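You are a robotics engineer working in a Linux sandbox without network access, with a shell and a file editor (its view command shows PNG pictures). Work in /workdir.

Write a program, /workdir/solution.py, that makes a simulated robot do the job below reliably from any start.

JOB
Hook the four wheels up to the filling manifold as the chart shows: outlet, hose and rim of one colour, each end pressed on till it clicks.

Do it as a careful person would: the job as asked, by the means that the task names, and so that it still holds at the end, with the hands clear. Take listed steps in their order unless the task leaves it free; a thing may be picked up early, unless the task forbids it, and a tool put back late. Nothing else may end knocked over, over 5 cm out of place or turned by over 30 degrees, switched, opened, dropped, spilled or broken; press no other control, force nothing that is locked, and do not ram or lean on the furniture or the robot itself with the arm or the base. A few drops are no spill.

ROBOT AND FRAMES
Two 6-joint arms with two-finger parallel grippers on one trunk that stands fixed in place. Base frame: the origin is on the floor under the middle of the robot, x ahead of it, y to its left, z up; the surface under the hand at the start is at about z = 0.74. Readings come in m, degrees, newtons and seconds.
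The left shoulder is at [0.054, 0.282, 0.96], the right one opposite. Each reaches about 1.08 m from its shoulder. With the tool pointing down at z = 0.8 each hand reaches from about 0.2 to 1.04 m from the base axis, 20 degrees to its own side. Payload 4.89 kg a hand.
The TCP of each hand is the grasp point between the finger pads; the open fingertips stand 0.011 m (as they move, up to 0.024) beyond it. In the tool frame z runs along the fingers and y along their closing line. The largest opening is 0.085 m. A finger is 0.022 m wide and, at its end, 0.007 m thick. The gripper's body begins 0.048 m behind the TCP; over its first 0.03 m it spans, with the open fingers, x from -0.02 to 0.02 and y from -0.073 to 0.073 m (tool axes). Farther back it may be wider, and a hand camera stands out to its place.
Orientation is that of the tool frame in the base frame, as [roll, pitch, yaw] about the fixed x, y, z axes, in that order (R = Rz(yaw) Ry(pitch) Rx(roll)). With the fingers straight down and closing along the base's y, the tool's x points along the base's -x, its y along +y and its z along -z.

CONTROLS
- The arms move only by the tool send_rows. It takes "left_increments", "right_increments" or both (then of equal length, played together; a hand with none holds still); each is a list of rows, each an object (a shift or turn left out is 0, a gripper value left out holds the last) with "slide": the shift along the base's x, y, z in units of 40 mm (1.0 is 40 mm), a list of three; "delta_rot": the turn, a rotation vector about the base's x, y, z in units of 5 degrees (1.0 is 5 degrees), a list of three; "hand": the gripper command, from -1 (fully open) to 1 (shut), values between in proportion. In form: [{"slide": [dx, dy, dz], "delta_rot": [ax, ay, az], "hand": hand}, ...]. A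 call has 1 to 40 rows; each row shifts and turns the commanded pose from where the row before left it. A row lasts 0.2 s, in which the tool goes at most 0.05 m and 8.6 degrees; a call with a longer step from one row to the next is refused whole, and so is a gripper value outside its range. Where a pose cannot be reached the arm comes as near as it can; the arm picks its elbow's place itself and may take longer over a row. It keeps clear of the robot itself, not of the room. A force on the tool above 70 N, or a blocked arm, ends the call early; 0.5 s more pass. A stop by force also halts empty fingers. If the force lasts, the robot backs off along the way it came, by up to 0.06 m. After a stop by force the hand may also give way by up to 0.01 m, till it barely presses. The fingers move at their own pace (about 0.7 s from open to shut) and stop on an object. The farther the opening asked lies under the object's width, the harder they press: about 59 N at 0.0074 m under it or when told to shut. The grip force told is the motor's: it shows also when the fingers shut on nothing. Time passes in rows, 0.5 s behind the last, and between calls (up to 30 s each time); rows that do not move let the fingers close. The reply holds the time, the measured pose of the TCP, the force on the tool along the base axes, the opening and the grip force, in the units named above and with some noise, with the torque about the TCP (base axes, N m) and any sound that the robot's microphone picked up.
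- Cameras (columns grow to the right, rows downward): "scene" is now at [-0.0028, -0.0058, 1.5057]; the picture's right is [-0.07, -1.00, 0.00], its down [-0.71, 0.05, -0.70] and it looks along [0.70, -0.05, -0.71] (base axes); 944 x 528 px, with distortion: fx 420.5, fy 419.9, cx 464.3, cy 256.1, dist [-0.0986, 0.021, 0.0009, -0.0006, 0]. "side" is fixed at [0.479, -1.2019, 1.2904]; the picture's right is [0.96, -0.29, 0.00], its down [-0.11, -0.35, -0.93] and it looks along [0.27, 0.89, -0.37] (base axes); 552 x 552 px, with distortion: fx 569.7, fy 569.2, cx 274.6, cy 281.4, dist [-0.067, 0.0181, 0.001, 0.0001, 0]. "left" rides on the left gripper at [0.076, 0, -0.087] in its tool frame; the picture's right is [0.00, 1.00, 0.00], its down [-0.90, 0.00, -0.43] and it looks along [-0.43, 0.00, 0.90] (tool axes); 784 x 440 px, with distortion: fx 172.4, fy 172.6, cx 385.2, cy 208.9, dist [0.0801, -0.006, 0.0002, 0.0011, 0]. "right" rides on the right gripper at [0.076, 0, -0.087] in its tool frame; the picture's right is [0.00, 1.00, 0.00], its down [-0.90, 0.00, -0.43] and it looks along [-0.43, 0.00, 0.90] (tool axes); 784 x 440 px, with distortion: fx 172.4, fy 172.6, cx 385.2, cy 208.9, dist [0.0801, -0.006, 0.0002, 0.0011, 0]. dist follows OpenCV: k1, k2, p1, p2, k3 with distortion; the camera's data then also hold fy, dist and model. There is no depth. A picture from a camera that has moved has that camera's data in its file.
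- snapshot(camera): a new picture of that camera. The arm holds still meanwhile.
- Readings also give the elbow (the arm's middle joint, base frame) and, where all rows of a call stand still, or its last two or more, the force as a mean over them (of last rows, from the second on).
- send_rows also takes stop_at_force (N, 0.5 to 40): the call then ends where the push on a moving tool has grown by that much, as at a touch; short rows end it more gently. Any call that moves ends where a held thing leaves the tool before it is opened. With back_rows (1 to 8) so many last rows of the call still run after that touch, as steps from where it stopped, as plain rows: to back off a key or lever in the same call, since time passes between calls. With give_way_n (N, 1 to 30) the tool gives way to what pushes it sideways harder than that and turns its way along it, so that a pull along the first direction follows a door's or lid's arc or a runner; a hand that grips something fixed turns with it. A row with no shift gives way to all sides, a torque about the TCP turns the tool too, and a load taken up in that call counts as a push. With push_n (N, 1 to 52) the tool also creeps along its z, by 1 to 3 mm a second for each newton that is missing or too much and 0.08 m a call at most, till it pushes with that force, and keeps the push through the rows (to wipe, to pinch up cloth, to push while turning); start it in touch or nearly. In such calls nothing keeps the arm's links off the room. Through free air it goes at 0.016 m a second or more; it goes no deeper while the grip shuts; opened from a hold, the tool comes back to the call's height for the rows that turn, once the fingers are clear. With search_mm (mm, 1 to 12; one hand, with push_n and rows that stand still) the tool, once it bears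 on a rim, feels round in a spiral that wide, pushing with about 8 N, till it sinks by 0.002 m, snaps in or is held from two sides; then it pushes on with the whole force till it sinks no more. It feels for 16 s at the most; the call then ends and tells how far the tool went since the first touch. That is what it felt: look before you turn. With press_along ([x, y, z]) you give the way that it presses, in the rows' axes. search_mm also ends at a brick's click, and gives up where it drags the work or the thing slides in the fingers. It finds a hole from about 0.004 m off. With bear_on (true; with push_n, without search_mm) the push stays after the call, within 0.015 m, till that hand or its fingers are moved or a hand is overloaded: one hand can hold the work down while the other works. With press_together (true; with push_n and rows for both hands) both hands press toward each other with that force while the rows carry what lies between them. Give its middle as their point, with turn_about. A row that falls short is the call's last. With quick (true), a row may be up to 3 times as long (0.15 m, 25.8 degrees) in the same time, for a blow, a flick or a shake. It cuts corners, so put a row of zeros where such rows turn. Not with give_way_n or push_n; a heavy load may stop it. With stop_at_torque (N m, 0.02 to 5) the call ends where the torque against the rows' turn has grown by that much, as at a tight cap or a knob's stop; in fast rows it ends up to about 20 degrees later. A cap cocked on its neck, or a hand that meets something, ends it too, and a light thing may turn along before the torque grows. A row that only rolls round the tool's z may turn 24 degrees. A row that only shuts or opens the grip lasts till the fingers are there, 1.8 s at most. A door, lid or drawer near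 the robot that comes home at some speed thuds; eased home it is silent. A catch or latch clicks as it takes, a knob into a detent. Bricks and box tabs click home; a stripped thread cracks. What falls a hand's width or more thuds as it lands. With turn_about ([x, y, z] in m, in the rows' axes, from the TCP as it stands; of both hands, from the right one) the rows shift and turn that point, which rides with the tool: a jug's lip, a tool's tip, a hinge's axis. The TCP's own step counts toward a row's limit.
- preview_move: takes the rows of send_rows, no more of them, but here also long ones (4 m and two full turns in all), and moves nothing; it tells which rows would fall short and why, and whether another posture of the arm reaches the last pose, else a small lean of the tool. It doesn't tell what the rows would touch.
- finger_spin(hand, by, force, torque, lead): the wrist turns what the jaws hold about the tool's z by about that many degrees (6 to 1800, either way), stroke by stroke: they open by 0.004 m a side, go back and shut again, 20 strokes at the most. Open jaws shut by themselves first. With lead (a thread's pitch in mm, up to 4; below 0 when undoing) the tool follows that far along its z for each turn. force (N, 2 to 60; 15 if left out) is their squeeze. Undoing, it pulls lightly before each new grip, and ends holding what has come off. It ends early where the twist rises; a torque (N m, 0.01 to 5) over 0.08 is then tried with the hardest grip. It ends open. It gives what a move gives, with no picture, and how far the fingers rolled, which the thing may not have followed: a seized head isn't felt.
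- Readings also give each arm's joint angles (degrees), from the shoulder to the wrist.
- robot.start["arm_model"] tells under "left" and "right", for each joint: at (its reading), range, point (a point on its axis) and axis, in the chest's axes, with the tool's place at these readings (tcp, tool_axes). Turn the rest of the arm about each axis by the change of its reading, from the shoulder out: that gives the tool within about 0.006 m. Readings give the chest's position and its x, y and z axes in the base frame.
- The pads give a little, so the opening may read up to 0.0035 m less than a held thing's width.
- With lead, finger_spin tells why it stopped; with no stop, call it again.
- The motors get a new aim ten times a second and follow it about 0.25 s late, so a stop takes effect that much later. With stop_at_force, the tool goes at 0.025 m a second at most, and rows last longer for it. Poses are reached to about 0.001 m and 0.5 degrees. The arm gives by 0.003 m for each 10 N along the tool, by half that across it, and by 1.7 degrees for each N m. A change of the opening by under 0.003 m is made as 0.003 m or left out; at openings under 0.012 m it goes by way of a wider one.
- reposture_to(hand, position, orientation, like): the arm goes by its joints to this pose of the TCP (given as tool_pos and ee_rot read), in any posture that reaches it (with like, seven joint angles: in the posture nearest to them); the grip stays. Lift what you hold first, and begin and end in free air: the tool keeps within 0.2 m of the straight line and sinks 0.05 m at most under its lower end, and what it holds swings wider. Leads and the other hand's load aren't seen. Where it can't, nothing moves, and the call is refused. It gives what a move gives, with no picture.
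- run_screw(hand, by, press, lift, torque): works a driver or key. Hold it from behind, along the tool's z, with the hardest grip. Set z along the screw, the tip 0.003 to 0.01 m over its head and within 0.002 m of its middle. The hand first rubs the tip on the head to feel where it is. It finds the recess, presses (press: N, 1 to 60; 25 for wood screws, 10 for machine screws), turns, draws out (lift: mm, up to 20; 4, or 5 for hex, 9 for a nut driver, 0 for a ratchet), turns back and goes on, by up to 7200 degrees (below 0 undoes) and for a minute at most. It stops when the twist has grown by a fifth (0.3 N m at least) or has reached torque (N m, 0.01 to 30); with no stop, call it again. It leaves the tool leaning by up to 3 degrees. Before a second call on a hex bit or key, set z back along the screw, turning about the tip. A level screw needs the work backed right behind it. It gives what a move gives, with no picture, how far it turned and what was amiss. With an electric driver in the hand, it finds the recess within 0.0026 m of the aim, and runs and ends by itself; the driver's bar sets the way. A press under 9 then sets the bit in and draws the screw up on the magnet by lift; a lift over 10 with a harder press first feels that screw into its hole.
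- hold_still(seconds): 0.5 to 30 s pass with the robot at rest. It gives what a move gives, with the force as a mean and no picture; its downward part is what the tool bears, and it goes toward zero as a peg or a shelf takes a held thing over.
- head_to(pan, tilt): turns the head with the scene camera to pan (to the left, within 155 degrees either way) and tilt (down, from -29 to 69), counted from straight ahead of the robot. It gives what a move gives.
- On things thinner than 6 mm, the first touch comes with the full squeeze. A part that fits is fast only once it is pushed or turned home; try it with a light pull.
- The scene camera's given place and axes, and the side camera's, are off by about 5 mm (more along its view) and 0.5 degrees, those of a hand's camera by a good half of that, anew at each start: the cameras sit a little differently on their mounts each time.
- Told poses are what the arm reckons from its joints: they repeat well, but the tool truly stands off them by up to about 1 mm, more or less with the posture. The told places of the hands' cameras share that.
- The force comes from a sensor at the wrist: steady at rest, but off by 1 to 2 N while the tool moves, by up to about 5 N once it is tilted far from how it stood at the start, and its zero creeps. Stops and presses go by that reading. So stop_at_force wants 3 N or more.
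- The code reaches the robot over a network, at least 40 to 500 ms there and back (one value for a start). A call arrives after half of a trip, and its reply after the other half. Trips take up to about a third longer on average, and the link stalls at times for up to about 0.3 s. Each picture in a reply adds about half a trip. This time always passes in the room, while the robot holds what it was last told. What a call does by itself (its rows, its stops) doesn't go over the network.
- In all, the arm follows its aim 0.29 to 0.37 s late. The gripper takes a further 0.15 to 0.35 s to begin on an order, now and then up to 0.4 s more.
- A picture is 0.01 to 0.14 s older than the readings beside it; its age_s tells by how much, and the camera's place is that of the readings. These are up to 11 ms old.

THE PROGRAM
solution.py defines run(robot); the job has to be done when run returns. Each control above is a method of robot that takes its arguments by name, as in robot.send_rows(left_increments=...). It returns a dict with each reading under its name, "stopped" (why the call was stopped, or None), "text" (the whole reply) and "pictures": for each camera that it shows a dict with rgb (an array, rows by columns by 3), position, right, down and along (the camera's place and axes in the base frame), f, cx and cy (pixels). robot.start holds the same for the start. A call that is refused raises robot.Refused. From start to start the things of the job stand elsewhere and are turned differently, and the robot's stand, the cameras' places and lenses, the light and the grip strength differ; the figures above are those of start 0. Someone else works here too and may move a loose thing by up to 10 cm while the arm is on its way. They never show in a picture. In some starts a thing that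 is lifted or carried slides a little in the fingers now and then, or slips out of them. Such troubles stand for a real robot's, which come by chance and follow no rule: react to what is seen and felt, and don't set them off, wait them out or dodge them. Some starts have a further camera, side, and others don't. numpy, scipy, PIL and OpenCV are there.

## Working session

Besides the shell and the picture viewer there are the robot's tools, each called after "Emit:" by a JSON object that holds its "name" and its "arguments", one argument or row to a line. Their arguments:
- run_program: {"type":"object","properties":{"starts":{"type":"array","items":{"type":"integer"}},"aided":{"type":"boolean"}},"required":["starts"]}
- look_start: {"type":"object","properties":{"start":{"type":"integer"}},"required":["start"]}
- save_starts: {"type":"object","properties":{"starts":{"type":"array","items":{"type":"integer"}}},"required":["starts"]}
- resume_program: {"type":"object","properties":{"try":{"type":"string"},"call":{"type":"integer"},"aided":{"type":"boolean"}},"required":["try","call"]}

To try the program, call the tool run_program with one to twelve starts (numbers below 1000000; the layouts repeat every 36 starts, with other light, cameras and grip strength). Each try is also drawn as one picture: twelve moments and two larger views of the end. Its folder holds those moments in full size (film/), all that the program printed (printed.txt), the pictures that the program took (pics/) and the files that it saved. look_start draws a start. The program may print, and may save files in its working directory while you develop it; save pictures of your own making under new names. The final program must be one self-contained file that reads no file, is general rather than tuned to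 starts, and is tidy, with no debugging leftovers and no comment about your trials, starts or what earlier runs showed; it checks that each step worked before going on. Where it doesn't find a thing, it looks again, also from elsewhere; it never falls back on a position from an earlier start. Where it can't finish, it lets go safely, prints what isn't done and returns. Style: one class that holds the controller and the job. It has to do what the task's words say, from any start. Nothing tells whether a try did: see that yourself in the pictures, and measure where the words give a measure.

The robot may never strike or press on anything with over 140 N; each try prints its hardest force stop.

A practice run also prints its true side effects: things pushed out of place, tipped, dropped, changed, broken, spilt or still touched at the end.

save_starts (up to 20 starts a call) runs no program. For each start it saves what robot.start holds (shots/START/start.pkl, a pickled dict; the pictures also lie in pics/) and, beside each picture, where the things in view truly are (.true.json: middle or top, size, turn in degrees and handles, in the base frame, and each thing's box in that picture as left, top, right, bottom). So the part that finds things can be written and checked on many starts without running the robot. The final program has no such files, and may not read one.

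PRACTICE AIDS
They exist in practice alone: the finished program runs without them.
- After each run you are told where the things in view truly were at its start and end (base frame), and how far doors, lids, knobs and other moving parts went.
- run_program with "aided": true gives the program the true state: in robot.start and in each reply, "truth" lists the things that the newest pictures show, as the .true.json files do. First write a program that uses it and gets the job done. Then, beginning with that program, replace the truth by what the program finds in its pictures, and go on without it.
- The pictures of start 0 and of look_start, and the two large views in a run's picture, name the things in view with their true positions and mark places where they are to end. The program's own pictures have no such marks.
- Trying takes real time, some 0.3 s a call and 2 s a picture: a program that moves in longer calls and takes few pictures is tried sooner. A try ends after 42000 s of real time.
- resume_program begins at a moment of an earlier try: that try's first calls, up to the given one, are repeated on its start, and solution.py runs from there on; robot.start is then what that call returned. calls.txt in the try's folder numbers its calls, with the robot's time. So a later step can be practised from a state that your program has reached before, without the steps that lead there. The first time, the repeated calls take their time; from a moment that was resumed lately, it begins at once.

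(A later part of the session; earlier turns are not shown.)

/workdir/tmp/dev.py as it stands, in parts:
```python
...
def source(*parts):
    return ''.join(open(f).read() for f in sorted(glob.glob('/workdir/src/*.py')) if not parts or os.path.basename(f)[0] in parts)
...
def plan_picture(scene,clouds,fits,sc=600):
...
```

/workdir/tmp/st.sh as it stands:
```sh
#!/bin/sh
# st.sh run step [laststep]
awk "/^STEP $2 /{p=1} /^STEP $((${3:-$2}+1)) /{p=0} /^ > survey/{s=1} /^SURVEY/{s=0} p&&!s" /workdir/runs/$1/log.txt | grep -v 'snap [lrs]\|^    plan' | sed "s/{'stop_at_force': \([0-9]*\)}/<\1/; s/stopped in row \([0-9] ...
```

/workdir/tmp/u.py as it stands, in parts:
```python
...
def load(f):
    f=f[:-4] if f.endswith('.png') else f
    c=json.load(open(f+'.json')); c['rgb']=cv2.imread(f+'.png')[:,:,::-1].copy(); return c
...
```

```bash
cd /workdir && cat src/c_find2.py
```

```text
def clearance(scene, points):
    """How far points lie outside the wheels, the valves, the manifold and the hose ends that are on."""
    def outside(sideways, top):
        above = points[..., 2] - top
        return np.hypot(np.maximum(sideways, 0), np.maximum(above, 0)) + np.minimum(np.maximum(sideways, above), 0)

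    def post(place, radius, top):
        return outside(np.hypot(points[..., 0] - place[0], points[..., 1] - place[1]) - radius, top)

    manifold = scene.manifold
    along = np.abs((points - manifold.middle) @ manifold.along)
    before = (points - manifold.middle) @ manifold.front
    gaps = [outside(np.maximum(along - 0.102, np.abs(before) - 0.018), TABLE + 0.04),
            outside(np.maximum(along - 0.117, np.abs(before) - 0.026), TABLE + 0.007),
            outside(np.maximum(along - 0.008, np.abs(before + 0.033) - 0.033), TABLE + 0.032)]
    for colour in PAINT:
        gaps += [post(scene.wheels[colour], TYRE_RADIUS, TYRE_TOP),
                 post(scene.sockets[colour, "chuck"], 0.0065, VALVE_TOP),
                 post(scene.sockets[colour, "plug"], 0.012, OUTLET_TOP)]
    for colour, kind in scene.on:
        gaps.append(post(scene.sockets[colour, kind], 0.0105, FITTING[kind].seated + 0.035))
    return np.min(gaps, 0)


def other_end(kind):
    return "chuck" if kind == "plug" else "plug"


def seated_middle(scene, colour, kind):
    return at_height(scene.sockets[colour, kind], FITTING[kind].seated)


def hose_pixels(view, scene, colour):
    """Where a view can show a hose of this colour: not where fixed things have the same colour."""
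    fixed = [cone(scene.wheels[colour], UP, 0, 0, RIM_RADIUS + 0.003)]
    fixed += [cone(top, DOWN, 0, 0.03, 0.013) for (paint, kind), top in scene.sockets.items()
              if kind == "plug" and colour in (paint, "yellow")]
    if colour == "yellow":
        fixed.append(cone(at_height(scene.manifold.middle, TABLE + 0.022), scene.manifold.front, -0.016, -0.036, 0.011))
    return view.open * ~outline_mask(view.value.shape, [project(view, points) for points in fixed], 1)


def brass_of_others(scene):
    """The brass collars of the chucks found so far, which pass for yellow paint."""
    return ([fit.middle + 0.017 * fit.axis for fit in scene.ends.values() if fit.kind == "chuck"]
            + [scene.sockets[end] for end in scene.on if end[0] != "yellow" and end[1] == "chuck"])


def trace_hose(views, scene, colour):
    """Points where the views agree on this colour, and how thick the painted thing is at each."""
    masks = [hose_pixels(view, scene, colour) for view in views]
    paints = [view.paint[colour] * mask for view, mask in zip(views, masks)]
    radii = [cv2.distanceTransform((paint > 0.5).astype(np.uint8), cv2.DIST_L2, 5) for paint in paints]
    near = [cv2.GaussianBlur(paint, (0, 0), 1.0) for paint in paints]
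    heights = TABLE + np.arange(0.004, 0.31, 0.002)
    points, thickness = [np.zeros((0, 3))], [np.zeros(0)]
    for view, radius in zip(views, radii):
        ridge = (radius > 0) & (radius >= cv2.dilate(radius, np.ones((3, 3), np.uint8)) - 0.5)
        rows, columns = np.nonzero(ridge)
        _, some = np.unique(rows // 3 * 1000 + columns // 3, return_index=True)
        if not len(some):
            continue
        rays = rays_of(view, np.column_stack([columns[some], rows[some]]))
        rays = rays[rays[:, 2] < -0.35 * np.linalg.norm(rays, axis=1)]
        line = view.place + rays[:, None] * ((heights - view.place[2]) / rays[:, 2:])[..., None]
        shown = seen = width = 0
        for other, mask, paint, size in zip(views, masks, near, radii):
            uv = project(other, line)
            depth = (line - other.place) @ other.axes[2]
            stretch = 1 + other.lens.dist[0] * np.minimum(((line - other.place) ** 2).sum(-1) / depth ** 2 - 1, 4)
            hit = np.minimum(sample(paint, uv) / 0.8, 1)
            shown, seen = shown + hit, seen + sample(mask, uv)
            width = width + hit * (sample(size, uv) - 0.5) * depth / other.lens.f / stretch
        width = width / (shown + 1e-6)
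        score = shown / (seen + 1) - 0.3 * (heights - TABLE) + 10 * np.minimum(width, 0.008)
        score[:, :4] += 0.08
        offset = line - scene.manifold.middle
        score[np.abs(offset @ scene.manifold.front + 0.04) > 0.35] = 0
        score[(np.abs(offset @ scene.manifold.along) > 0.65) | (clearance(scene, line) < -0.025)] = 0
        best = np.arange(len(line)), score.argmax(1)
        sure = (score[best] > 0.6) & (shown[best] > 1.7)
        points.append(line[best][sure])
        thickness.append(2 * width[best][sure])
    points, thickness = np.vstack(points), np.concatenate(thickness)
    dense = cKDTree(points).query_ball_point(points, 0.008, return_length=True) >= 4
    for place in brass_of_others(scene) if colour == "yellow" else ():
        dense &= np.linalg.norm(points - place, axis=1) > 0.012
    seats = [top for socket, top in scene.sockets.items() if socket in scene.on and socket[0] == colour]
    borne = np.any([points[:, 2] < TABLE + 0.13] + [np.linalg.norm(points - top, axis=1) < 0.26 for top in seats], 0)
    return points[dense & borne], thickness[dense & borne]


def thinned(points):
    """One point for each small cell, without those that stand alone or in small specks."""
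    if not len(points):
        return points
    points = points[np.unique(np.round(points / 0.005), axis=0, return_index=True)[1]]
    gaps = np.linalg.norm(points[:, None] - points, axis=-1)
    count, groups = connected_components(gaps < 0.015, directed=False)
    sizes = np.array([gaps[groups == group][:, groups == group].max() for group in range(count)])
    return points[(np.bincount(groups)[groups] >= 6) & (sizes[groups] > 0.024)]


def fitting_solids(colour, kind, middle, axis):
    """A hose end's parts, with their values as (its paint, brass)."""
    yellow = int(colour == "yellow")
    values = {"paint": (1, yellow), "brass": (0.7 * yellow, 0.7), "steel": (0, 0)}
    return [(cone(middle, axis, *sizes), values[material]) for *sizes, material in FITTING[kind].parts]


def fitting_patches(views, scene, colour, middle, axis=None):
    """The pixels around a hose end in each view, without those in which other things may hide it."""
    outline = middle + 0.03 * DIRECTIONS[::7] if axis is None else cone(middle, axis, -0.026, 0.028, 0.013)
    patches = []
    for view in views:
        paints = [view.paint[colour], view.paint["yellow"]]
        patch = patch_around(view, outline, paints, hose_pixels(view, scene, colour))
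        if patch:
            rays = rays_of(view, patch.uv)
            rays /= np.linalg.norm(rays, axis=1)[:, None]
            ranges = np.linalg.norm(middle - view.place) - np.arange(0.015, 0.1, 0.008)
            in_sight = clearance(scene, view.place + rays[:, None] * ranges[:, None]).min(1) > -0.001
            patch.weight = patch.weight * in_sight
            if colour != "yellow":
                patch.ground[:, 1] = patch.shown[:, 1]
            if patch.weight.mean() > 0.3:
                patches.append(patch)
    return patches


def rest_height(kind, axis):
    """How high the middle of a hose end lies when the end touches the table."""
    return TABLE + max(radius * np.hypot(*axis[:2]) - along * axis[2]
                       for *ends, radius, _ in FITTING[kind].parts[2:] for along in ends)


def fit_fitting(patches, colour, kind, middle, axis, spread=(0.006, 0.006, 0.006, 0.5, 0.5),
                toward=None, resting=False):
    """The pose of a hose end near a guess, free or resting on the table.

    The spread is along it, up (or toward a given side), sideways, and for its turns up and sideways.
    """
    up, sideways = across(axis) if toward is None else frame(axis, toward).T[:2]

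    def pose(x):
        place, way = middle + x[:3] @ [axis, up, sideways], unit(axis + x[3:] @ [up, sideways])
        return at_height(place, rest_height(kind, way)) if resting else place, way

    x, misfit = fit_solids(lambda x: fitting_solids(colour, kind, *pose(x)), patches, spread)
    return Record(colour=colour, kind=kind, middle=pose(x)[0], axis=pose(x)[1], misfit=misfit)


def rested(patches, fit):
    """A hose end is taken to rest on the table, and to lie flat, where that fits about as well."""
    gap = fit.middle[2] - rest_height(fit.kind, fit.axis)
    if 0.002 < abs(gap) < 0.01:
        resting = fit_fitting(patches, fit.colour, fit.kind, fit.middle, fit.axis, resting=True)
        fit = resting if gap < 0 or resting.misfit < fit.misfit + 0.03 else fit
    if gap < 0.01 and abs(fit.axis[2]) < 0.35:
        flat = fit_fitting(patches, fit.colour, fit.kind, fit.middle, unit(fit.axis * (1, 1, 0)),
                           (0.004, 1e-6, 0.004, 1e-5, 0.3), resting=True)
        if flat.misfit < fit.misfit + (0.1 if fit.axis[2] > 0 else 0.02) or abs(fit.axis[2]) < 0.07:
            return flat
    return fit


def best_fit(fits):
    return min(fits, key=lambda fit: fit.misfit)


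def settled(patches, fit):
    """A hose end fitted anew after each view is allowed its own small error of aim."""
    solids = fitting_solids(fit.colour, fit.kind, fit.middle, fit.axis)
    for patch in patches:
        sight = fit.middle - patch.view.place
        aside = np.array(across(unit(sight)))
        x, _ = fit_solids(lambda x: [(points + x @ aside, values) for points, values in solids],
                          [patch], [0.001, 0.001], rounds=3)
        x = x / max(1, np.linalg.norm(x) / (0.006 * np.linalg.norm(sight)))
        patch.uv = patch.uv + project(patch.view, fit.middle) - project(patch.view, fit.middle + x @ aside)
    return fit_fitting(patches, fit.colour, fit.kind, fit.middle, fit.axis)


def likely_axes(views, scene, colour, middle):
    """Some directions in which a hose end about a place may point, from where paint shows behind it."""
    tails = middle + DIRECTIONS[:, None] * np.array([-0.05, -0.04, -0.033, -0.028, -0.008, 0.008, 0.03])[:, None]
    paint = seen_at(views, [view.paint[colour] * hose_pixels(view, scene, colour) for view in views], tails)
    score = paint @ [0.4, 0.6, 0.8, 0.6, 0.5, 0.5, -0.5]
    score[middle[2] - 0.02 * np.abs(DIRECTIONS[:, 2]) < TABLE - 0.002] -= 1
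    axes = []
    while len(axes) < 8:
        axes.append(DIRECTIONS[score.argmax()])
        score[DIRECTIONS @ axes[-1] > 0.9] = -9
    return axes


def fittings_near(views, scene, colour, middle, kinds):
    """The hose ends of some kinds that fit well about a place, whichever way they point."""
    views = sorted(views, key=lambda view: np.linalg.norm(view.place - middle))
    first, *axes = likely_axes(views, scene, colour, middle)
    around, fits = fitting_patches(views, scene, colour, middle)[:4], []
    for kind in kinds if len(around) > 1 else ():
        axes.sort(key=lambda axis: misfit_of(fitting_solids(colour, kind, middle, axis), around))
        rough = best_fit(fit_fitting(around, colour, kind, middle, axis) for axis in [first] + axes[:2])
        if (colour, kind) == ("yellow", "chuck"):
            rough = best_fit([rough, fit_fitting(around, colour, kind, rough.middle - 0.008 * rough.axis, rough.axis)])
        patches = fitting_patches(views, scene, colour, rough.middle, rough.axis)[:7]
        patches.sort(key=lambda patch: misfit_of(fitting_solids(colour, kind, rough.middle, rough.axis), [patch]))
        if len(patches) > 1 and rough.misfit < GOOD_FIT + 0.2:
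            clear = patches[:len(patches) - len(patches) // 4]
            fit = rested(clear, settled(clear, fit_fitting(clear, colour, kind, rough.middle, rough.axis)))
            fit.misfit = misfit_of(fitting_solids(colour, kind, fit.middle, fit.axis), patches)
            fits.append(fit)
    return [fit for fit in fits if fit.misfit < GOOD_FIT]


def find_fittings(views, scene, colour, points, thickness):
    """The loose ends of a hose, from the thick places among its points, the low ones first."""
    thick = (thickness > 0.0095) & (thickness < 0.026) & (clearance(scene, points) > -0.02)
    for socket, top in scene.sockets.items():
        thick &= np.linalg.norm(points - top - 0.015 * UP * (socket in scene.on), axis=1) > 0.02
    points = points[thick]
    weights = (thickness[thick] - 0.0085) ** 2 * np.where(points[:, 2] < TABLE + 0.035, 1, 0.05)
    kinds, fits, best = [kind for kind in FITTING if (colour, kind) not in scene.on], [], []
    for _ in range(8):
        if len(points) < 2 or sum(fit.misfit < GOOD_FIT - 0.1 for fit in best) == len(kinds):
            break
        near = np.linalg.norm(points[:, None] - points, axis=-1) < 0.012
        group = near[(near @ weights).argmax()]
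        middle = np.average(points[group], 0, weights[group])
        rest = np.linalg.norm(points - middle, axis=1) > 0.024
        points, weights = points[rest], weights[rest]
        fits += fittings_near(views, scene, colour, middle, kinds)
        pairs = [pair for pair in permutations(fits, 2)
                 if pair[0].kind != pair[1].kind and np.linalg.norm(pair[0].middle - pair[1].middle) > 0.018]
        best = min([[fit] for fit in fits] + pairs, default=[],
                   key=lambda choice: sum(fit.misfit - GOOD_FIT for fit in choice))
    return best


def refit(view, scene, fit):
    """A hose end fitted anew in one close view, keeping its depth and slope; None if it is gone or the other end."""
    toward = view.place - fit.middle if abs(fit.axis[2]) > 0.4 else None
    spread = (0.003, 0.0001, 0.003, 0.003, 0.1)
    for _ in range(2):
        patches = fitting_patches([view], scene, fit.colour, fit.middle, fit.axis)
        if not patches:
            return None
        fit = fit_fitting(patches, fit.colour, fit.kind, fit.middle, fit.axis, spread, toward)
    other = fitting_solids(fit.colour, other_end(fit.kind), fit.middle, fit.axis)
    return fit if fit.misfit < min(GOOD_FIT + 0.1, misfit_of(other, patches) + 0.03) else None


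def held_pose(view, fit, held):
    """Where a hose end has slid to between the fingers, in the tool frame; as it was taken if something hides it.

    Only a strip down its middle counts, since its flanks lie in the shade of the pads.
    """
    position, rotation = view.tool
    middle, axis = position + rotation @ held.middle, rotation @ held.axis

    def solids(slide):
        return fitting_solids(fit.colour, fit.kind, middle + slide * axis, axis)

    in_shade = [np.minimum(3.5 * view.paint[colour], 1) for colour in (fit.colour, "yellow")]
    strip = cone(middle, axis, -0.036, 0.026, 0.003)
    patch = patch_around(view, strip, in_shade, view.open * outline_mask(view.value.shape, [project(view, strip)]))
    if not patch:
        return held
    if fit.colour != "yellow":
        patch.ground[:, 1] = patch.shown[:, 1]
    rough = min(np.linspace(-0.012, 0.012, 13), key=lambda slide: misfit_of(solids(slide), [patch]))
    x, misfit = fit_solids(lambda x: solids(rough + x[0]), [patch], [0.003])
    return Record(middle=held.middle + (rough + x[0]) * held.axis, axis=held.axis) if misfit < 0.6 else held


def is_bare(views, scene, colour, kind):
    """Whether the views show a socket without the coloured grip that would stand on it."""
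    points, balance = seated_middle(scene, colour, kind) + np.array([[0], [0.005]]) * UP, 0
    for view in views:
        uv = project(view, points)
        paint = {name: np.minimum(2 * sample(image, uv), 1) for name, image in view.paint.items()}
        bare = np.maximum(1 - sum(paint.values()), 0)
        balance += np.mean(sample(hose_pixels(view, scene, colour), uv) * (bare - paint[colour]))
    return balance > 0.75
```

```bash
cd /workdir && cat src/c_find.py; cat tmp/press.py
```

```text
# ---------------------------------------------------------------- finding the work

def seen_at(views, images, points):
    """The mean of one image for each view at some points, over the views that show them."""
    total, count = 0, 0.2
    for view, image in zip(views, images):
        uv = project(view, points)
        weight = sample(view.open, uv)
        total, count = total + weight * sample(image, uv), count + weight
    return total / count


def table_grid(z, step):
    x, y = np.meshgrid(np.arange(0.45, 1.25, step), np.arange(-0.8, 0.8, step), indexing="ij")
    return np.stack([x, y, np.full_like(x, z)], -1)


def ring_mean(image, step, inner, outer):
    span = np.arange(-int(outer / step), int(outer / step) + 1) * step
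    distance = np.hypot(*np.meshgrid(span, span))
    ring = ((distance >= inner) & (distance <= outer)).astype(float)
    return cv2.filter2D(image, -1, ring / ring.sum())


def darkness(view, colour):
    return np.clip((0.42 - view.value) / 0.2, 0, 1) * (1 - view.paint[colour])


def find_wheel(views, colour):
    """The middle of the rim of this colour: a painted disc inside a dark tyre."""
    step = 0.003
    grid = table_grid(RIM_TOP, step)
    paint = seen_at(views, [view.paint[colour] for view in views], grid)
    dark = seen_at(views, [darkness(view, colour) for view in views], grid)
    score = ring_mean(paint, step, 0.04, RIM_RADIUS) * ring_mean(dark, step, RIM_RADIUS + 0.001, 0.075)
    if score.max() < 0.16:
        return None
    best = grid[np.unravel_index(score.argmax(), score.shape)]
    weight = np.clip(score - 0.9 * score.max(), 0, None) * (np.linalg.norm(grid - best, axis=-1) < 0.02)
    return np.tensordot(weight, grid, 2) / weight.sum()


def rim_mask(view, wheel, radius, grow=0):
    return outline_mask(view.value.shape, [project(view, cone(wheel, UP, 0, 0, radius))], grow)


def find_valve(views, colour, wheel):
    """The top of a wheel's valve, from its black stem against the rim."""
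    dark = [darkness(view, colour) for view in views]
    inside = [view.open * rim_mask(view, wheel, RIM_RADIUS - 0.004) for view in views]
    places = np.array([wheel + radius * level(angle) for angle in range(0, 360, 3)
                       for radius in VALVE_OFFSET + np.array([-0.003, 0, 0.003])])
    stems = places[:, None] + np.linspace(-0.015, 0.022, 8)[:, None] * UP
    score = seen_at(views, [image * mask for image, mask in zip(dark, inside)], stems).mean(1)
    start = at_height(places[score.argmax()], VALVE_TOP)

    def solids(x):
        top = start + (x[0], x[1], 0)
        return [(cone(top, DOWN, 0.011, STEM_LENGTH, 0.005, 0.0062), [1])]

    stem = solids((0, 0))[0][0]
    patches = [patch_around(view, stem, [image], mask) for view, image, mask in zip(views, dark, inside)]
    patches = [patch for patch in patches if patch]
    if len(patches) < 2:
        return None
    x, misfit = fit_solids(solids, patches, [0.004, 0.004])
    return start + (x[0], x[1], 0) if misfit < 0.88 else None


def outlet_solids(top):
    """An outlet's brass mouth and nut and its painted sleeve, with their values as (paint, brass)."""
    return [(cone(top, DOWN, 0, 0.002, 0.0085), (0, 1)), (cone(top, DOWN, 0.002, 0.016, 0.012), (1, 0)),
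            (cone(top, DOWN, 0.016, 0.028, 0.0095), (0, 1))]


def find_manifold(views, wheels):
    """The middle and the direction of the row of outlets, and the top of the outlet of each colour."""
    step = 0.003
    grid = table_grid(OUTLET_TOP - 0.008, step)
    maps = []
    for colour in PAINT:
        paint = seen_at(views, [view.paint[colour] for view in views], grid)
        paint[np.linalg.norm(grid - wheels[colour], axis=-1) < TYRE_RADIUS] = 0
        maps.append(ring_mean(paint, step, 0.008, 0.013) - ring_mean(paint, step, 0.02, 0.028))
    slots = (np.arange(4) - 1.5) * OUTLET_PITCH
    best = Record(score=0.8)
    for yaw in range(0, 180, 2):
        shifted = [[np.roll(image, -np.round(slot * level(yaw)[:2] / step).astype(int), (0, 1)) for image in maps]
                   for slot in slots]
        cell = np.unravel_index(np.sum([np.max(slot, 0) for slot in shifted], 0).argmax(), maps[0].shape)
        for order in permutations(range(4)):
            score = sum(shifted[slot][colour][cell] for colour, slot in enumerate(order))
            if score > best.score:
                best = Record(score=score, middle=at_height(grid[cell], OUTLET_TOP), yaw=yaw, slots=slots[list(order)])
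    if best.score <= 0.8:
        return None

    def tops(x):
        return best.middle + (x[0], x[1], 0) + best.slots[:, None] * level(best.yaw + np.degrees(x[2]))

    def solids(x):
        channel = dict(zip(PAINT, np.eye(4)))
        return [(points, paint * channel[colour] + brass * channel["yellow"])
                for colour, top in zip(PAINT, tops(x)) for points, (paint, brass) in outlet_solids(top)]

    outlines = [np.vstack([points for points, _ in outlet_solids(top)]) for top in tops(np.zeros(3))]
    patches = [patch_around(view, outline, view.paint.values(), view.open) for view in views for outline in outlines]
    x, _ = fit_solids(solids, [patch for patch in patches if patch], [0.004, 0.004, 0.06])
    along = level(best.yaw + np.degrees(x[2]))
    return Record(middle=tops(x).mean(0), along=along, front=np.cross(UP, along), outlets=dict(zip(PAINT, tops(x))))
import re,sys
for f in sys.argv[1:]:
    L=open(f+'/log.txt').read().split('\n'); step=''
    for i,l in enumerate(L):
        if l.startswith('STEP'): step=' '.join(l.split()[2:5])
        if l.startswith(' > press_on'):
            out=[]; j=i+1; p0=None
            while not L[j].startswith('PRESS') and j<len(L)-1:
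                m=re.search(r'\[([-\d.]+), ([-\d.]+), ([-\d.]+)\] F \[([-\d.]+), ([-\d.]+), ([-\d.]+)\]',L[j]); 
                if m and j>i+1:
                    v=list(map(float,m.groups())); p0=p0 or v
                    out.append('%s%.1f:%.0f%s'%('S' if 'search_mm' in L[j] else '',(v[2]-p0[2])*1000,v[5]-p0[5],'!' if 'snap' in L[j] else '')); last=v
                j+=1
            print(f[-8:],step,L[j][6:],'xy %.1f %.1f |'%((last[0]-p0[0])*1000,(last[1]-p0[1])*1000) if p0 else '',' '.join(out))
```

```bash
cd /workdir && python tmp/press.py runs/029_start* | grep chuck | cut -c1-190 | sed 's/_start//; s/start//'
```

```text
102 left yellow chuck True  xy 0.0 1.6 | 0.0:0 0.0:0 -5.8:1 -5.9:6 -6.2:11 -6.9:14 -7.4:19 -8.5:23 -8.6:27 -8.8:33 -13.5:31! -13.1:1 -13.0:-1 -13.0:1 -13.0:0
102 right blue chuck True  xy -2.7 2.4 | 0.0:0 0.2:-0 -1.3:1 S-5.6:1 -5.1:1 -5.1:6 -5.2:11 -5.3:16 -5.6:21 -6.6:24 -6.7:28 -11.5:26! -11.2:1 -11.1:-0 -11.1:-0
102 right green chuck True  xy -0.7 0.1 | 0.0:0 0.0:0 -6.6:0 -6.6:7 -7.0:13 -8.0:16 -10.6:17 -10.9:22 -13.2:26! -12.9:-2 -12.9:-2 -12.9:0
102 left red chuck True  xy -7.5 -2.7 | 0.0:0 0.1:-0 -1.9:1 S-6.6:-1 -5.5:-2 -5.6:4 -6.0:10 -7.2:15 -7.7:20 -8.6:24 -8.9:32 -9.3:36 -11.1:40 -12.5:42! -11.6:-4 -12.6:-1 -12.5:-1
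103 left yellow chuck True  xy -2.0 -0.7 | 0.0:0 0.0:0 -5.1:-0 S-8.2:-1 -7.8:1 -7.9:6 -8.0:9 -8.1:14 -8.8:20 -13.3:17! -13.3:21 -13.4:27 -13.2:3 -13.1:3
103 right blue chuck True  xy -1.3 0.0 | 0.0:0 0.1:0 -5.9:1 -5.9:7 -6.4:11 -6.7:16 -7.6:20 -7.8:25 -11.0:24 -13.1:28! -13.0:2 -13.0:1
103 right red chuck True  xy -2.6 -1.0 | 0.0:0 0.1:-0 -4.5:-0 S-6.7:-0 -5.8:-0 -5.8:4 -5.9:9 -6.1:13 -7.2:16 -7.8:20 -8.3:22 -12.5:23! -12.6:27 -12.3:8 -12.1:2 -12.0:0
103 right green chuck True  xy -2.3 1.2 | 0.0:0 0.1:0 -6.2:2 -6.7:6 -7.2:11 -8.6:17 -11.1:18 -13.2:20! -13.2:27 -12.5:-5 -13.1:0
114 left red chuck True  xy -7.7 -0.3 | 0.0:0 0.2:0 -5.5:1 S-8.7:0 -8.2:2 -8.3:7 -8.5:14 -9.0:18 -11.6:18 -13.7:22! -13.7:30 -13.0:-5 -13.5:-1
114 right yellow chuck True  xy -2.5 0.8 | 0.0:0 0.1:-0 -5.4:1 S-6.2:-0 -6.0:1 -6.0:6 -6.0:11 -6.1:15 -7.0:18 -7.5:22 -8.3:25 -8.4:29 -12.4:27! -12.2:6 -12.1:1 -12.1:-0 -12.1:-0
114 right blue chuck True  xy -11.8 3.9 | 0.0:0 0.1:0 -4.4:1 S-6.8:9 -7.0:8 -7.1:14 -7.2:19 -8.1:23 -8.2:26 -8.3:32 -12.6:30! -12.3:1 -12.3:1 -12.3:1
114 right green chuck True  xy -1.3 -0.6 | 0.0:0 0.1:0 -3.8:1 S-8.8:-1 -8.6:0 -8.7:7 -8.7:14 -9.6:18 -10.8:23 -10.9:28 -14.6:26! -14.4:-2 -14.4:-2 -14.4:3
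120 left red chuck True  xy -0.4 0.2 | 0.0:0 0.0:0 -7.2:1 -7.3:6 -7.5:12 -7.8:17 -9.3:20 -9.8:25 -10.1:29 -14.1:28! -13.8:2 -13.7:0
120 right green chuck True  xy -0.9 0.5 | 0.0:0 0.1:0 -7.0:1 -7.0:7 -7.8:12 -8.8:17 -9.7:21 -13.2:19! -13.3:25 -13.1:-2 -13.2:0
120 right blue chuck True  xy -10.9 -3.9 | 0.0:0 0.2:-0 -5.6:1 S-6.9:7 -6.7:7 -6.9:13 -7.1:18 -8.0:22 -8.3:27 -12.0:25! -12.9:-1 -12.9:0
120 left yellow chuck True  xy 0.1 0.9 | 0.0:0 0.0:-0 -6.8:1 -6.9:6 -7.0:11 -7.6:15 -8.3:19 -8.8:22 -13.5:20! -13.8:25 -13.5:4 -13.5:0 -13.5:0
123 left yellow chuck True  xy -7.1 10.2 | 0.0:0 0.0:0 -5.8:2 S-7.9:8 -7.7:9 -7.7:14 -7.9:19 -9.0:22 -9.8:26 -10.0:31 -13.7:29! -13.5:3 -13.5:2 -13.5:-0
123 left red chuck True  xy -2.4 5.7 | 0.0:0 0.1:-0 -3.6:1 S-5.1:7 -5.2:6 -5.3:14 -5.5:21 -8.3:20 -8.5:27 -8.8:32 -13.4:28! -12.5:-5 -12.9:-1
123 left blue chuck True  xy -3.3 -0.3 | 0.0:0 0.0:0 -2.1:1 S-6.2:3 -5.6:1 -5.7:5 -5.7:10 -6.0:14 -6.9:18 -7.0:22 -8.6:25 -8.7:30 -8.9:34 -9.1:37 -11.6:38! -10.9:11 -10.7:3 -10.6:-3
123 right green chuck True  xy -1.3 0.3 | 0.0:0 0.0:-0 -7.4:-1 -7.4:5 -7.5:12 -8.8:15 -9.7:20 -13.5:19! -13.6:26 -12.7:-5 -13.7:2
132 right blue chuck True  xy 0.4 0.6 | 0.0:0 0.1:0 -5.7:1 -5.8:6 -6.0:11 -7.0:15 -7.6:18 -10.3:18 -11.2:24! -12.5:26 -12.0:3 -11.9:-0 -11.9:0
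132 right green chuck True  xy -9.2 3.1 | 0.0:0 0.1:0 -5.8:1 S-8.5:8 -8.1:9 -8.1:15 -8.3:22 -11.3:22 -12.9:25! -13.0:30 -12.5:-5 -12.8:2
132 left yellow chuck True  xy -0.4 1.4 | 0.0:0 0.1:0 -6.4:-1 -6.4:4 -6.7:9 -8.3:12 -8.8:16 -11.8:18 -12.6:22! -14.2:25 -14.0:1 -14.0:1
132 left red chuck True  xy -0.7 -0.3 | 0.0:0 0.0:-0 -7.5:-0 -7.5:4 -7.7:11 -8.7:15 -11.4:17 -13.3:19! -13.3:26 -13.0:-2 -13.1:-0
37 right blue chuck True  xy -8.4 2.3 | 0.0:0 0.0:0 -4.3:2 S-7.9:7 -7.7:7 -7.7:12 -8.3:17 -9.1:22 -9.8:26 -13.8:23! -13.8:29 -13.7:4 -13.7:1
37 right green chuck True  xy -0.5 0.8 | 0.0:0 0.1:-0 -6.8:0 -6.8:4 -7.1:11 -7.4:17 -8.7:22 -9.9:27 -13.6:25! -13.2:-2 -13.2:-2 -13.3:3
37 left yellow chuck True  xy -6.0 0.1 | 0.0:0 0.1:0 -5.2:1 S-7.4:-1 -6.4:-3 -6.4:3 -6.5:8 -6.7:13 -6.9:18 -7.8:22 -9.1:25 -9.2:30 -9.4:35 -13.1:33! -12.8:6 -12.7:-0 -12.7:-0
37 left red chuck True  xy -5.2 0.4 | 0.0:0 0.1:0 -4.4:1 S-7.3:6 -7.3:6 -7.3:11 -7.3:18 -7.6:24 -10.8:22 -12.5:24! -12.6:0 -12.6:0
41 left yellow chuck True  xy 0.2 0.1 | 0.0:0 0.1:0 -6.5:1 -6.9:6 -8.0:8 -8.7:13 -9.8:17 -10.3:21 -14.2:17! -14.7:23 -15.1:28 -14.5:5 -14.3:1
41 left red chuck True  xy -7.1 -4.4 | 0.0:0 0.1:-1 -1.9:0 S-7.1:1 -6.5:0 -6.5:6 -6.7:13 -7.9:18 -8.5:22 -8.9:28 -9.6:32 -10.8:36 -11.8:40! -10.9:-4 -11.8:-2 -11.9:1 -11.9:-0
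41 right blue chuck True  xy -1.3 2.4 | 0.0:0 0.0:-0 -5.1:1 S-6.4:1 -6.4:1 -6.4:5 -6.4:10 -6.5:14 -6.7:18 -7.0:22 -8.0:26 -8.1:29 -9.3:32 -9.4:36 -13.5:35! -13.3:10 -13.2:2 -13.1:0 -12
41 left green chuck True  xy -3.0 11.0 | 0.0:0 0.0:0 -4.9:1 S-7.6:8 -7.5:6 -7.6:10 -7.7:14 -7.8:19 -8.5:22 -8.7:26 -12.9:24! -12.6:7 -12.4:2 -12.4:1
85 right blue chuck True  xy -0.7 0.7 | 0.0:0 0.1:0 -6.6:0 -6.6:6 -6.8:11 -7.0:16 -8.1:18 -8.2:23 -9.8:27 -9.8:31 -10.1:36 -14.6:34! -14.0:3 -14.5:1 -14.5:0
85 right green chuck True  xy -1.3 0.7 | 0.0:0 0.0:-0 -6.8:-0 -6.9:7 -7.9:12 -8.4:18 -9.4:21 -10.1:26 -14.3:24! -13.7:-6 -14.0:1
85 left yellow chuck True [('yellow', 'chuck')] xy -10.9 -3.8 | 0.0:0 0.1:0 -3.6:1 S-5.9:10 -5.5:10 -5.5:14 -6.0:18 -6.7:23 -6.9:28 -7.5:32 -8.5:37 -11.6:35 -16.2:32 -15.7:3 -15.8:1 -1
85 left red chuck True  xy -1.6 -0.2 | 0.0:0 0.0:0 -6.7:1 -6.8:7 -7.0:13 -7.7:17 -8.8:21 -9.0:27 -12.3:26 -14.1:28! -13.8:-1 -13.8:-0 -13.9:0
86 left yellow chuck True  xy -12.2 4.3 | 0.0:0 0.1:0 -5.2:1 S-7.1:7 -6.7:8 -6.7:13 -6.8:18 -7.8:21 -8.3:25 -8.4:29 -8.9:34 -13.1:34! -12.5:3 -12.4:1
86 left red chuck True  xy -4.1 2.3 | 0.0:0 -0.3:-1 -4.3:-1 S-6.7:-1 -6.7:1 -6.7:7 -6.8:13 -7.2:16 -8.3:21 -12.3:18! -12.3:25 -12.1:-1 -12.1:-1 -12.1:-0
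86 right blue chuck True  xy -0.7 -1.9 | 0.0:0 0.0:0 -7.0:1 -7.2:6 -8.4:9 -9.6:11 -10.1:15 -11.1:18 -14.5:17! -14.6:21 -14.7:25 -14.4:7 -14.3:3 -14.2:-0
86 right green chuck True  xy -1.1 1.4 | 0.0:0 0.0:-0 -5.9:-0 -6.0:5 -6.7:10 -8.1:14 -9.2:17 -11.9:17 -12.8:22! -13.9:26 -13.5:-1 -13.5:0
89 right blue chuck True  xy -4.7 -2.6 | 0.0:0 0.0:0 -3.7:1 S-7.1:0 -6.6:2 -6.6:6 -6.7:11 -7.0:16 -7.4:21 -8.3:24 -8.5:28 -12.7:25! -13.0:0 -12.9:1 -12.9:0
89 right green chuck True  xy -1.2 0.0 | 0.0:0 0.1:0 -6.0:1 -6.1:7 -6.4:14 -7.9:18 -8.4:21 -12.6:20! -12.6:25 -12.5:-2 -12.5:0
89 left yellow chuck True  xy -0.1 0.9 | 0.0:0 0.1:0 -6.4:1 -6.5:6 -6.8:11 -7.8:16 -8.4:20 -10.9:20 -13.2:22! -13.2:28 -12.9:2 -12.9:0
89 left red chuck True  xy -1.7 0.7 | 0.0:0 0.2:0 -3.7:1 S-6.6:0 -6.3:1 -6.3:7 -6.4:12 -7.4:17 -10.4:17! -11.9:20 -12.0:27 -11.6:-1 -11.6:-0
98 right green chuck True  xy -3.1 2.2 | 0.0:0 0.1:-0 -4.5:1 S-8.4:1 -8.2:1 -8.2:7 -8.3:14 -9.4:19 -13.1:17! -13.1:23 -13.1:30 -12.8:-3 -12.8:0
98 right red chuck True  xy -0.5 -1.5 | 0.0:0 0.1:0 -3.6:2 S-7.2:1 -6.9:1 -7.0:6 -7.1:10 -7.2:15 -7.5:19 -8.5:22 -8.6:26 -11.8:24 -13.6:28! -13.1:6 -13.1:2 -13.1:0
98 right yellow chuck True  xy -0.1 -1.4 | 0.0:0 0.0:0 -5.8:1 -5.9:6 -6.1:10 -6.3:14 -7.2:17 -8.2:22 -8.5:27 -8.7:30 -13.0:28! -12.7:6 -12.6:-1 -12.5:-0
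98 right blue chuck False  xy 4.6 -5.7 | 0.0:0 0.2:-0 -3.0:1 S-13.2:1 -13.2:0 -15.5:3 -17.2:4 -17.3:1 -17.3:0 26.9:-1
98 right blue chuck True [('blue', 'chuck')] xy 3.6 -8.3 | 0.0:0 0.0:-0 -1.5:1 S-10.0:1 -10.1:0 -11.1:4 -11.2:10 -11.4:15 -11.8:21 -12.3:26 -13.0:29 -14.8:32 -16.4:34 -16.8:39 -16.3:2 
98 right blue chuck True  xy -6.8 6.8 | 0.0:0 0.0:-0 -5.7:0 S-8.4:7 -8.1:6 -8.2:10 -8.2:16 -8.4:22 -11.8:21 -13.5:23! -13.5:29 -13.3:3 -13.2:-1
```

```bash
cd /workdir && python tmp/press.py runs/029_start* runs/026_start* runs/024_start* | grep -E 'False|\[\(' | cut -c1-230 | sed 's/_start//; s/start//'; tmp/st.sh 029_start120 15 | grep -v '^   #.* 4  \[' | head -60
```

```text
120 left blue plug False  xy 7.4 1.8 | 0.0:0 0.0:0 -6.1:1 S-21.6:2 -21.0:1 -23.1:3 -23.0:0 26.9:-1
120 left blue plug False  xy 1.3 0.0 | 0.0:0 0.0:0 -16.7:0 -19.9:0 -21.7:3 24.8:-0
120 left blue plug True [('blue', 'plug')] xy -6.2 2.2 | 0.0:0 0.0:0 -9.2:2 -9.3:6 -9.5:12 -9.7:17 -9.8:22 -10.1:27 -11.2:31 -13.8:30 -17.1:30 -20.1:30 -23.9:29 -23.2:2 -23.1:1
132 left red plug True [('red', 'plug')] xy -1.5 -2.5 | 0.0:0 0.0:0 -4.8:2 S-11.4:3 -10.8:1 -10.9:7 -12.9:10 -13.2:16 -13.4:22 -13.7:27 -13.9:34 -14.4:40 -16.6:42 -23.4:32 -23.1:-5 -23.0:1 -23.0:1
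85 left yellow chuck True [('yellow', 'chuck')] xy -10.9 -3.8 | 0.0:0 0.1:0 -3.6:1 S-5.9:10 -5.5:10 -5.5:14 -6.0:18 -6.7:23 -6.9:28 -7.5:32 -8.5:37 -11.6:35 -16.2:32 -15.7:3 -15.8:1 -15.6:-0
98 right blue chuck False  xy 4.6 -5.7 | 0.0:0 0.2:-0 -3.0:1 S-13.2:1 -13.2:0 -15.5:3 -17.2:4 -17.3:1 -17.3:0 26.9:-1
98 right blue chuck True [('blue', 'chuck')] xy 3.6 -8.3 | 0.0:0 0.0:-0 -1.5:1 S-10.0:1 -10.1:0 -11.1:4 -11.2:10 -11.4:15 -11.8:21 -12.3:26 -13.0:29 -14.8:32 -16.4:34 -16.8:39 -16.3:2 -16.3:0 -16.3:-0
111 left yellow plug True [('yellow', 'plug')] xy 2.0 0.3 | 0.0:0 0.2:0 -8.6:1 -8.7:6 -9.3:11 -10.1:14 -13.5:13 -13.5:19 -13.7:24 -13.9:28 -14.3:31 -14.7:37 -18.3:36 -24.4:31 -24.0:4 -23.8:1
44 right yellow chuck True [('yellow', 'chuck')] xy 0.5 -0.9 | 0.0:0 0.0:-0 -7.5:6 -7.8:11 -8.5:13 -9.2:17 -9.4:20 -10.2:24 -10.4:27 -11.6:31 -11.8:34 -11.9:39 -12.0:43 -12.3:47 -13.4:49 -13.0:14 -12.7:5 -12.6:1
46 right yellow chuck True [('yellow', 'chuck')] xy -2.0 0.2 | 0.0:0 0.1:0 -5.9:0 -6.0:5 -6.2:8 -7.6:11 -7.9:15 -8.9:18 -9.4:21 -9.8:24 -10.4:28 -10.5:32 -10.9:36 -16.9:33 -16.7:8 -16.4:4 -16.3:1
50 left red plug True [('red', 'plug')] xy -3.3 0.2 | 0.0:0 0.1:0 -4.1:0 S-9.2:1 -8.7:0 -8.8:5 -8.9:11 -12.7:10 -12.9:15 -13.6:20 -14.1:23 -14.2:28 -15.6:31 -15.7:36 -15.8:41 -16.1:46 -25.3:35 -24.7:2 -24.6:1
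53 left green plug True [('green', 'plug')] xy 3.6 0.1 | 0.0:0 0.0:0 -6.1:0 S-10.9:7 -10.9:8 -11.1:12 -12.0:14 -12.5:19 -12.7:23 -14.3:25 -14.5:30 -14.5:35 -15.0:39 -17.7:41 -22.5:37 -28.7:31 -28.4:6 -28.3:1 -28.3:0
55 left red plug True [('red', 'plug')] xy -1.9 2.0 | 0.0:0 0.1:0 -6.8:-1 S-12.7:0 -11.9:-1 -12.0:4 -12.1:10 -12.5:14 -13.4:20 -13.9:24 -14.0:28 -14.2:32 -14.8:37 -15.7:41 -17.3:43 -27.2:30 -26.7:1 -26.5:2
42 left yellow plug False  xy -1.8 0.1 | 0.0:0 0.1:0 -5.3:2 -5.4:6 -5.5:11 -5.4:17 -5.6:22 -5.1:3 -5.1:1 25.9:-1
42 left yellow plug False  xy -0.7 -0.3 | 0.0:0 0.0:0 -4.9:2 -4.9:7 -5.0:13 -5.1:18 -5.1:23 -4.6:4 -3.7:0 25.8:-1
42 left yellow plug False  xy 0.1 -0.9 | 0.0:0 -0.1:-0 -1.2:1 -4.0:-0 -7.1:1 -10.2:0 -13.5:1 -16.4:0 -18.7:0 -18.7:-0 -18.7:0 -18.7:0 -21.9:1 -22.7:1 -22.7:1 -22.7:1 -22.7:1 -22.7:1 -22.7:1 -22.7:1 -22.7:1 -22.7:1 -22.7:1 -2
42 left green plug False  xy 0.2 0.0 | 0.0:0 0.1:-0 -4.9:2 -5.0:6 -5.1:11 -5.0:4 -3.9:0 26.3:0
42 left green plug False  xy -0.1 0.6 | 0.0:0 0.1:0 -4.9:1 -4.9:5 -5.0:10 -4.8:3 -4.8:1 26.0:-1
42 left green plug False  xy 1.1 0.1 | 0.0:0 0.1:-0 -3.9:1 -3.9:5 -4.0:10 -3.9:4 -3.8:0 26.8:-1
42 left green plug False  xy 0.1 -0.2 | 0.0:0 0.4:1 -5.0:1 -4.9:6 -5.0:10 -4.9:3 -4.9:1 26.3:-0
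42 left green plug False  xy 0.7 0.2 | 0.0:0 0.1:-0 -6.7:1 -6.8:5 -7.0:10 -7.2:14 -7.3:19 -6.9:6 -6.8:1 27.2:-0
87 left yellow chuck True [('yellow', 'chuck')] xy -1.7 4.3 | 0.0:0 0.0:0 -5.0:1 S-9.1:-1 -8.3:-2 -8.4:3 -8.5:8 -9.0:13 -9.5:19 -10.1:23 -11.3:27 -11.4:30 -13.5:34 -16.7:32 -21.7:30 -21.3:4 -21.2:1 -20.9:-2
87 right blue plug False  xy -1.0 -0.1 | 0.0:0 0.1:0 -5.1:1 -5.1:6 -5.2:10 -5.4:15 -5.6:20 -5.3:4 -5.3:0 27.1:0
87 right blue plug False  xy -1.2 0.3 | 0.0:0 0.2:0 -4.9:1 -5.1:5 -5.0:10 -5.2:16 -5.4:21 -5.0:4 -4.4:-0 26.8:-0
87 right blue plug False  xy 1.5 -0.3 | 0.0:0 0.1:-0 -6.6:0 -6.8:6 -8.1:10 -8.2:16 -8.4:21 -7.8:3 -6.7:-0 26.1:-1
87 right blue plug True [('blue', 'plug')] xy -1.3 -1.2 | 0.0:0 0.2:-0 -8.8:1 -8.8:6 -9.6:10 -10.5:14 -11.0:18 -11.3:22 -11.5:27 -11.7:32 -12.2:37 -13.2:39 -13.5:45 -14.1:49 -13.3:8 -13.1:2 -12.9:-2
96 left red plug False  xy -1.0 0.3 | 0.0:0 0.2:-0 -5.6:1 -5.5:7 -5.5:12 -5.6:18 -5.1:1 25.1:-1
96 left red plug True [('red', 'plug')] xy 0.2 0.8 | 0.0:0 0.0:-0 -9.4:-3 -7.3:7 -9.8:8 -10.7:13 -10.9:18 -11.9:22 -12.0:27 -12.2:33 -12.5:36 -17.3:34 -20.8:32 -24.5:32 -24.2:1 -24.1:-0 -24.1:-0
STEP 15 left blue plug cost 1.0 | grasp c1.0 slant 65 open 0.036 az -8 at [0.76 0.06 0.77] | seat az -30 c0.0 | hang False land [ 0.9 -0.1]
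 > put_on
 > take
   #463 l t1686 20  [0.7176, 0.069, 1.0999] F [-0.2, 0.1, -0.1] w 0.036  
   #464 l t1698 9 <6 [0.7179, 0.0697, 0.8204] F [-0.4, 0.2, 0.4] w 0.036  
   #465 l t1700 2 <6 [0.7382, 0.0664, 0.7959] F [-0.7, 0.2, 0.1] w 0.036  
NEAR [0.7585 0.0637 0.7652] [-0.75  0.1  -0.65] m0.10 [-0.2  0.3 -0.2]
   #467 l t1702 7 <7 [0.753, 0.0645, 0.7787] F [-0.7, -0.1, -0.1] w 0.036  
   #468 l t1704 1  [0.753, 0.0645, 0.779] F [-0.5, -0.2, 0.5] w 0.0187  
TAKE [-0.0016  0.      0.0148] [ 0.91 -0.    0.42] m0.00 0.0187
 > carry
   #469 l t1711 8 <5 [0.7731, 0.0344, 0.9134] F [-2.0, 0.5, -0.6] w 0.018  
   #470 l t1714 9 <5 [0.788, -0.0177, 0.9092] F [-3.1, 1.8, -0.1] w 0.018  
CARRY True
 > line_up
   #471 l t1716 2 <7 [0.7882, -0.0175, 0.9003] F [-2.9, 1.6, 0.3] w 0.018  
LINED [-0.0016  0.      0.0148] [ 0.91 -0.    0.42] m0.00 -> [0.0059 0.     0.0182] [ 0.91 -0.    0.42] m0.00 socket [ 0.7997 -0.0247  0.808 ]
    centre [ 0.8004 -0.0246  0.8809] None
 > press_on
   #473 l t1717 3  [0.7873, -0.0175, 0.8865] F [-3.4, 1.3, 0.1] w 0.018  
   #474 l t1719 2 <5 [0.7871, -0.0182, 0.8605] F [-3.1, 1.7, 0.2] w 0.018  
   #475 l t1721 3  [0.7872, -0.0181, 0.8605] F [-3.1, 1.4, 0.2] w 0.018  
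   #476 l t1723 10 <8 [0.7871, -0.0171, 0.8544] F [-2.6, 1.6, 0.9] w 0.018 STOP 8  
   #477 l t1732 5 {'push_n': 10, 'search_mm': 3, 'press_along': [-0.0, -0.0, -1.0]} [0.7918, -0.0157, 0.8389] F [-2.7, 1.7, 2.5] w 0.018 stopped in row 5 (left hand): it 
   #481 l t1741 18 <5 [0.7945, -0.0164, 0.8874] F [-3.1, 2.1, -0.5] w 0.018  
PRESS False 
 > line_up
   #482 l t1743 3 <7 [0.7873, -0.0179, 0.9077] F [-3.1, 1.8, -0.5] w 0.018  
LINED [0.0059 0.     0.0182] [ 0.91 -0.    0.42] m0.00 -> [0.0058 0.     0.0182] [ 0.91 -0.    0.42] m0.00 socket [ 0.7997 -0.0247  0.808 ]
    centre [ 0.7994 -0.0249  0.8882] None
 > press_on
   #484 l t1744 3  [0.7884, -0.0177, 0.8849] F [-3.2, 1.6, 0.1] w 0.018  
   #485 l t1747 2 <5 [0.7878, -0.0182, 0.8585] F [-3.1, 2.0, -0.1] w 0.018  
   #486 l t1748 3  [0.7877, -0.0182, 0.8585] F [-3.3, 2.0, 0.0] w 0.018  
   #487 l t1751 10 <8 [0.7893, -0.0182, 0.8418] F [-3.2, 1.9, 0.1] w 0.018  
   #490 l t1758 18 <5 [0.7891, -0.0182, 0.8833] F [-3.3, 1.9, -0.5] w 0.018  
PRESS False 
 > line_up
   #491 l t1760 4 <7 [0.7875, -0.0182, 0.9078] F [-3.0, 2.1, -0.4] w 0.018  
LINED [0.0058 0.     0.0182] [ 0.91 -0.    0.42] m0.00 -> [0.0058 0.     0.0182] [ 0.91 -0.    0.42] m0.00 socket [ 0.7997 -0.0247  0.808 ]
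    centre [ 0.7996 -0.0253  0.8883] None
 > press_on
   #493 l t1762 3  [0.7873, -0.0173, 0.8864] F [-3.0, 1.7, 0.3] w 0.018  
   #494 l t1764 2 <5 [0.7881, -0.0171, 0.8609] F [-3.0, 1.5, 0.3] w 0.018  
   #495 l t1765 3  [0.7881, -0.0171, 0.8609] F [-3.0, 1.6, 0.3] w 0.018  
   #496 l t1768 10 <8 [0.7872, -0.0181, 0.8517] F [-2.4, 1.4, 2.0] w 0.018 STOP 9  
   #507 l t1786 6  [0.7819, -0.0149, 0.8377] F [-2.1, 1.5, 2.8] w 0.018  
PRESS True [('blue', 'plug')]
 > leave
   #509 l t1789 1  [0.7819, -0.0149, 0.8378] F [-2.8, 1.9, 0.6] w 0.0316  
   #510 l t1794 6 <8 [0.7213, 0.0205, 0.9176] F [-3.0, 1.4, -0.3] w 0.0316  
DONE
 > withdraw
   #511 l t1802 7 <5 [0.7214, 0.0207, 1.1003] F [-2.7, 1.6, 0.0] w 0.0316  
   #512 l t1806 12  [0.679, 0.2194, 1.1004] F [-0.2, -0.4, 0.3] w 0.0316  
SURVEY True on bc gc gp rc rp {'red chuck': 1, 'red hose': 2, 'green hose': 1, 'yellow plug': 2, 'yellow hose': 2, 'blue hose': 1}
    end yellow chuck [0.7195 0.192  0.7492] [ 0.06 -1.   -0.  ] m0.15 centre [0.72  0.191 0.749] None
    end yellow plug [0.7281 0.5328 0.7492] [ 0.06  1.   -0.  ] m0.17 centre [0.728 0.539 0.749] None
```

```bash
cd /workdir && cat tmp/pp.py; cat tmp/rp.py; ls runs | tr '\n' ' '
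```

```text
import sys; sys.path.insert(0,'tmp')
from dev import *
exec(source())
ims=[]
for f in sorted(glob.glob(sys.argv[1]+'/scene*.pkl')):
    n=int(f[-6:-4])
    if len(sys.argv)>2 and str(n) not in sys.argv[2:]: continue
    s=pickle.load(open(f,'rb')); im=plan_picture(s,s.hoses,s.ends.values(),480)[60:,60:-60].copy(); cv2.putText(im,str(n),(5,20),0,0.7,(0,0,0),2); ims.append(im)
while len(ims)%3: ims.append(0*ims[0]+255)
cv2.imwrite('tmp/o.png',np.vstack([np.hstack(ims[i:i+3]) for i in range(0,len(ims),3)]))
import sys; sys.path.insert(0,'tmp')
from sv import *
import os,time
exec(source()); G=globals()
exec(open('tmp/dev_job.py').read().split('def _fit')[0])
np.set_printoptions(precision=3,suppress=True)
def scene_of(run,k):
    f='tmp/cache_%s_%d.pkl'%(run,k)
    if not os.path.exists(f):
        R=Run('runs/'+run,G); scene=pickle.load(open('runs/%s/scene%02d.pkl'%(run,k),'rb')); views=R.views(k-1)
        for colour in PAINT: scene.hoses[colour]=thinned(trace_hose(views,scene,colour)[0])
        pickle.dump(scene,open(f,'wb'))
    return pickle.load(open(f,'rb'))
if __name__=='__main__':
  for a in sys.argv[1:]:
    run,k=a.split(':'); k=int(k); scene=scene_of(run,k)
    old=[l for l in open('runs/%s/log.txt'%run) if l.startswith('STEP %d '%k)][0]
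    colour,kind=old.split()[3:5]
    t=time.time()
    p=shift_plan(scene,colour,lambda:0) if kind=='hose' else press_plan(scene,scene.ends[colour,kind],lambda:0)
    print(a,sorted(scene.on),'\n   ',old.strip(),'\n    NEW   ',_brief(p),'%.1fs'%(time.time()-t))
    if p:
        path=path_through(p.hand,[p.grasp.pose]+p.lift+p.carry+[p.goal],0.03)
        print('      touches',{c:count_inside(gripper_blocks(GRIP_WIDTH),path,h) for c,h in scene.hoses.items() if c!=colour})
003_start0 004_start0 005_start0 006_start0 007_start0 008_start0 009_start0 009_start1 009_start12 009_start15 009_start17 009_start2 009_start24 009_start26 009_start3 009_start30 009_start31 009_start6 010_start0 010_start1 011_start0 012_start0 012_start1 012_start17 012_start2 013_start17 014_start0 015_start2 016_start0 017_start2 018_start0 018_start12 018_start15 018_start17 018_start3 018_start31 018_start5 018_start6 019_start12 019_start17 019_start2 019_start24 019_start26 019_start30 019_start7 019_start9 020_start38 020_start39 020_start42 020_start48 020_start51 020_start60 020_start62 020_start66 022_start48 024_start42 024_start48 024_start74 024_start75 024_start78 024_start84 024_start87 024_start96 025_start0 026_start110 026_start111 026_start40 026_start44 026_start46 026_start47 026_start49 026_start50 026_start52 026_start53 026_start55 026_start67 027_start50 028_start49 029_start102 029_start103 029_start114 029_start120 029_start123 029_start132 029_start37 029_start41 029_start85 029_start86 029_start89 029_start98 030_start85 031_start85 
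```

```bash
cd /workdir && cat > tmp/pq.py <<'E'
import sys; sys.path.insert(0,'tmp')
from dev import *
exec(source())
ims=[]
for a in sys.argv[1:]:
    r,n=a.split(':'); f='runs/%s/scene%02d.pkl'%(r,int(n))
    s=pickle.load(open(f,'rb')); im=plan_picture(s,s.hoses,s.ends.values(),480)[60:300,40:-40].copy(); cv2.putText(im,a+' L%d'%(int(r.split('start')[1])%36),(5,20),0,0.6,(0,0,0),2); ims.append(im)
while len(ims)%3: ims.append(0*ims[0]+255)
cv2.imwrite('tmp/o.png',np.vstack([np.hstack(ims[i:i+3]) for i in range(0,len(ims),3)]))
E
python tmp/pq.py 026_start110:1 026_start111:1 029_start114:1 029_start120:1 029_start85:1 029_start123:1 029_start132:1 029_start98:1 029_start102:1 029_start103:1 029_start86:1 029_start37:1
```

```text
(no output)
```

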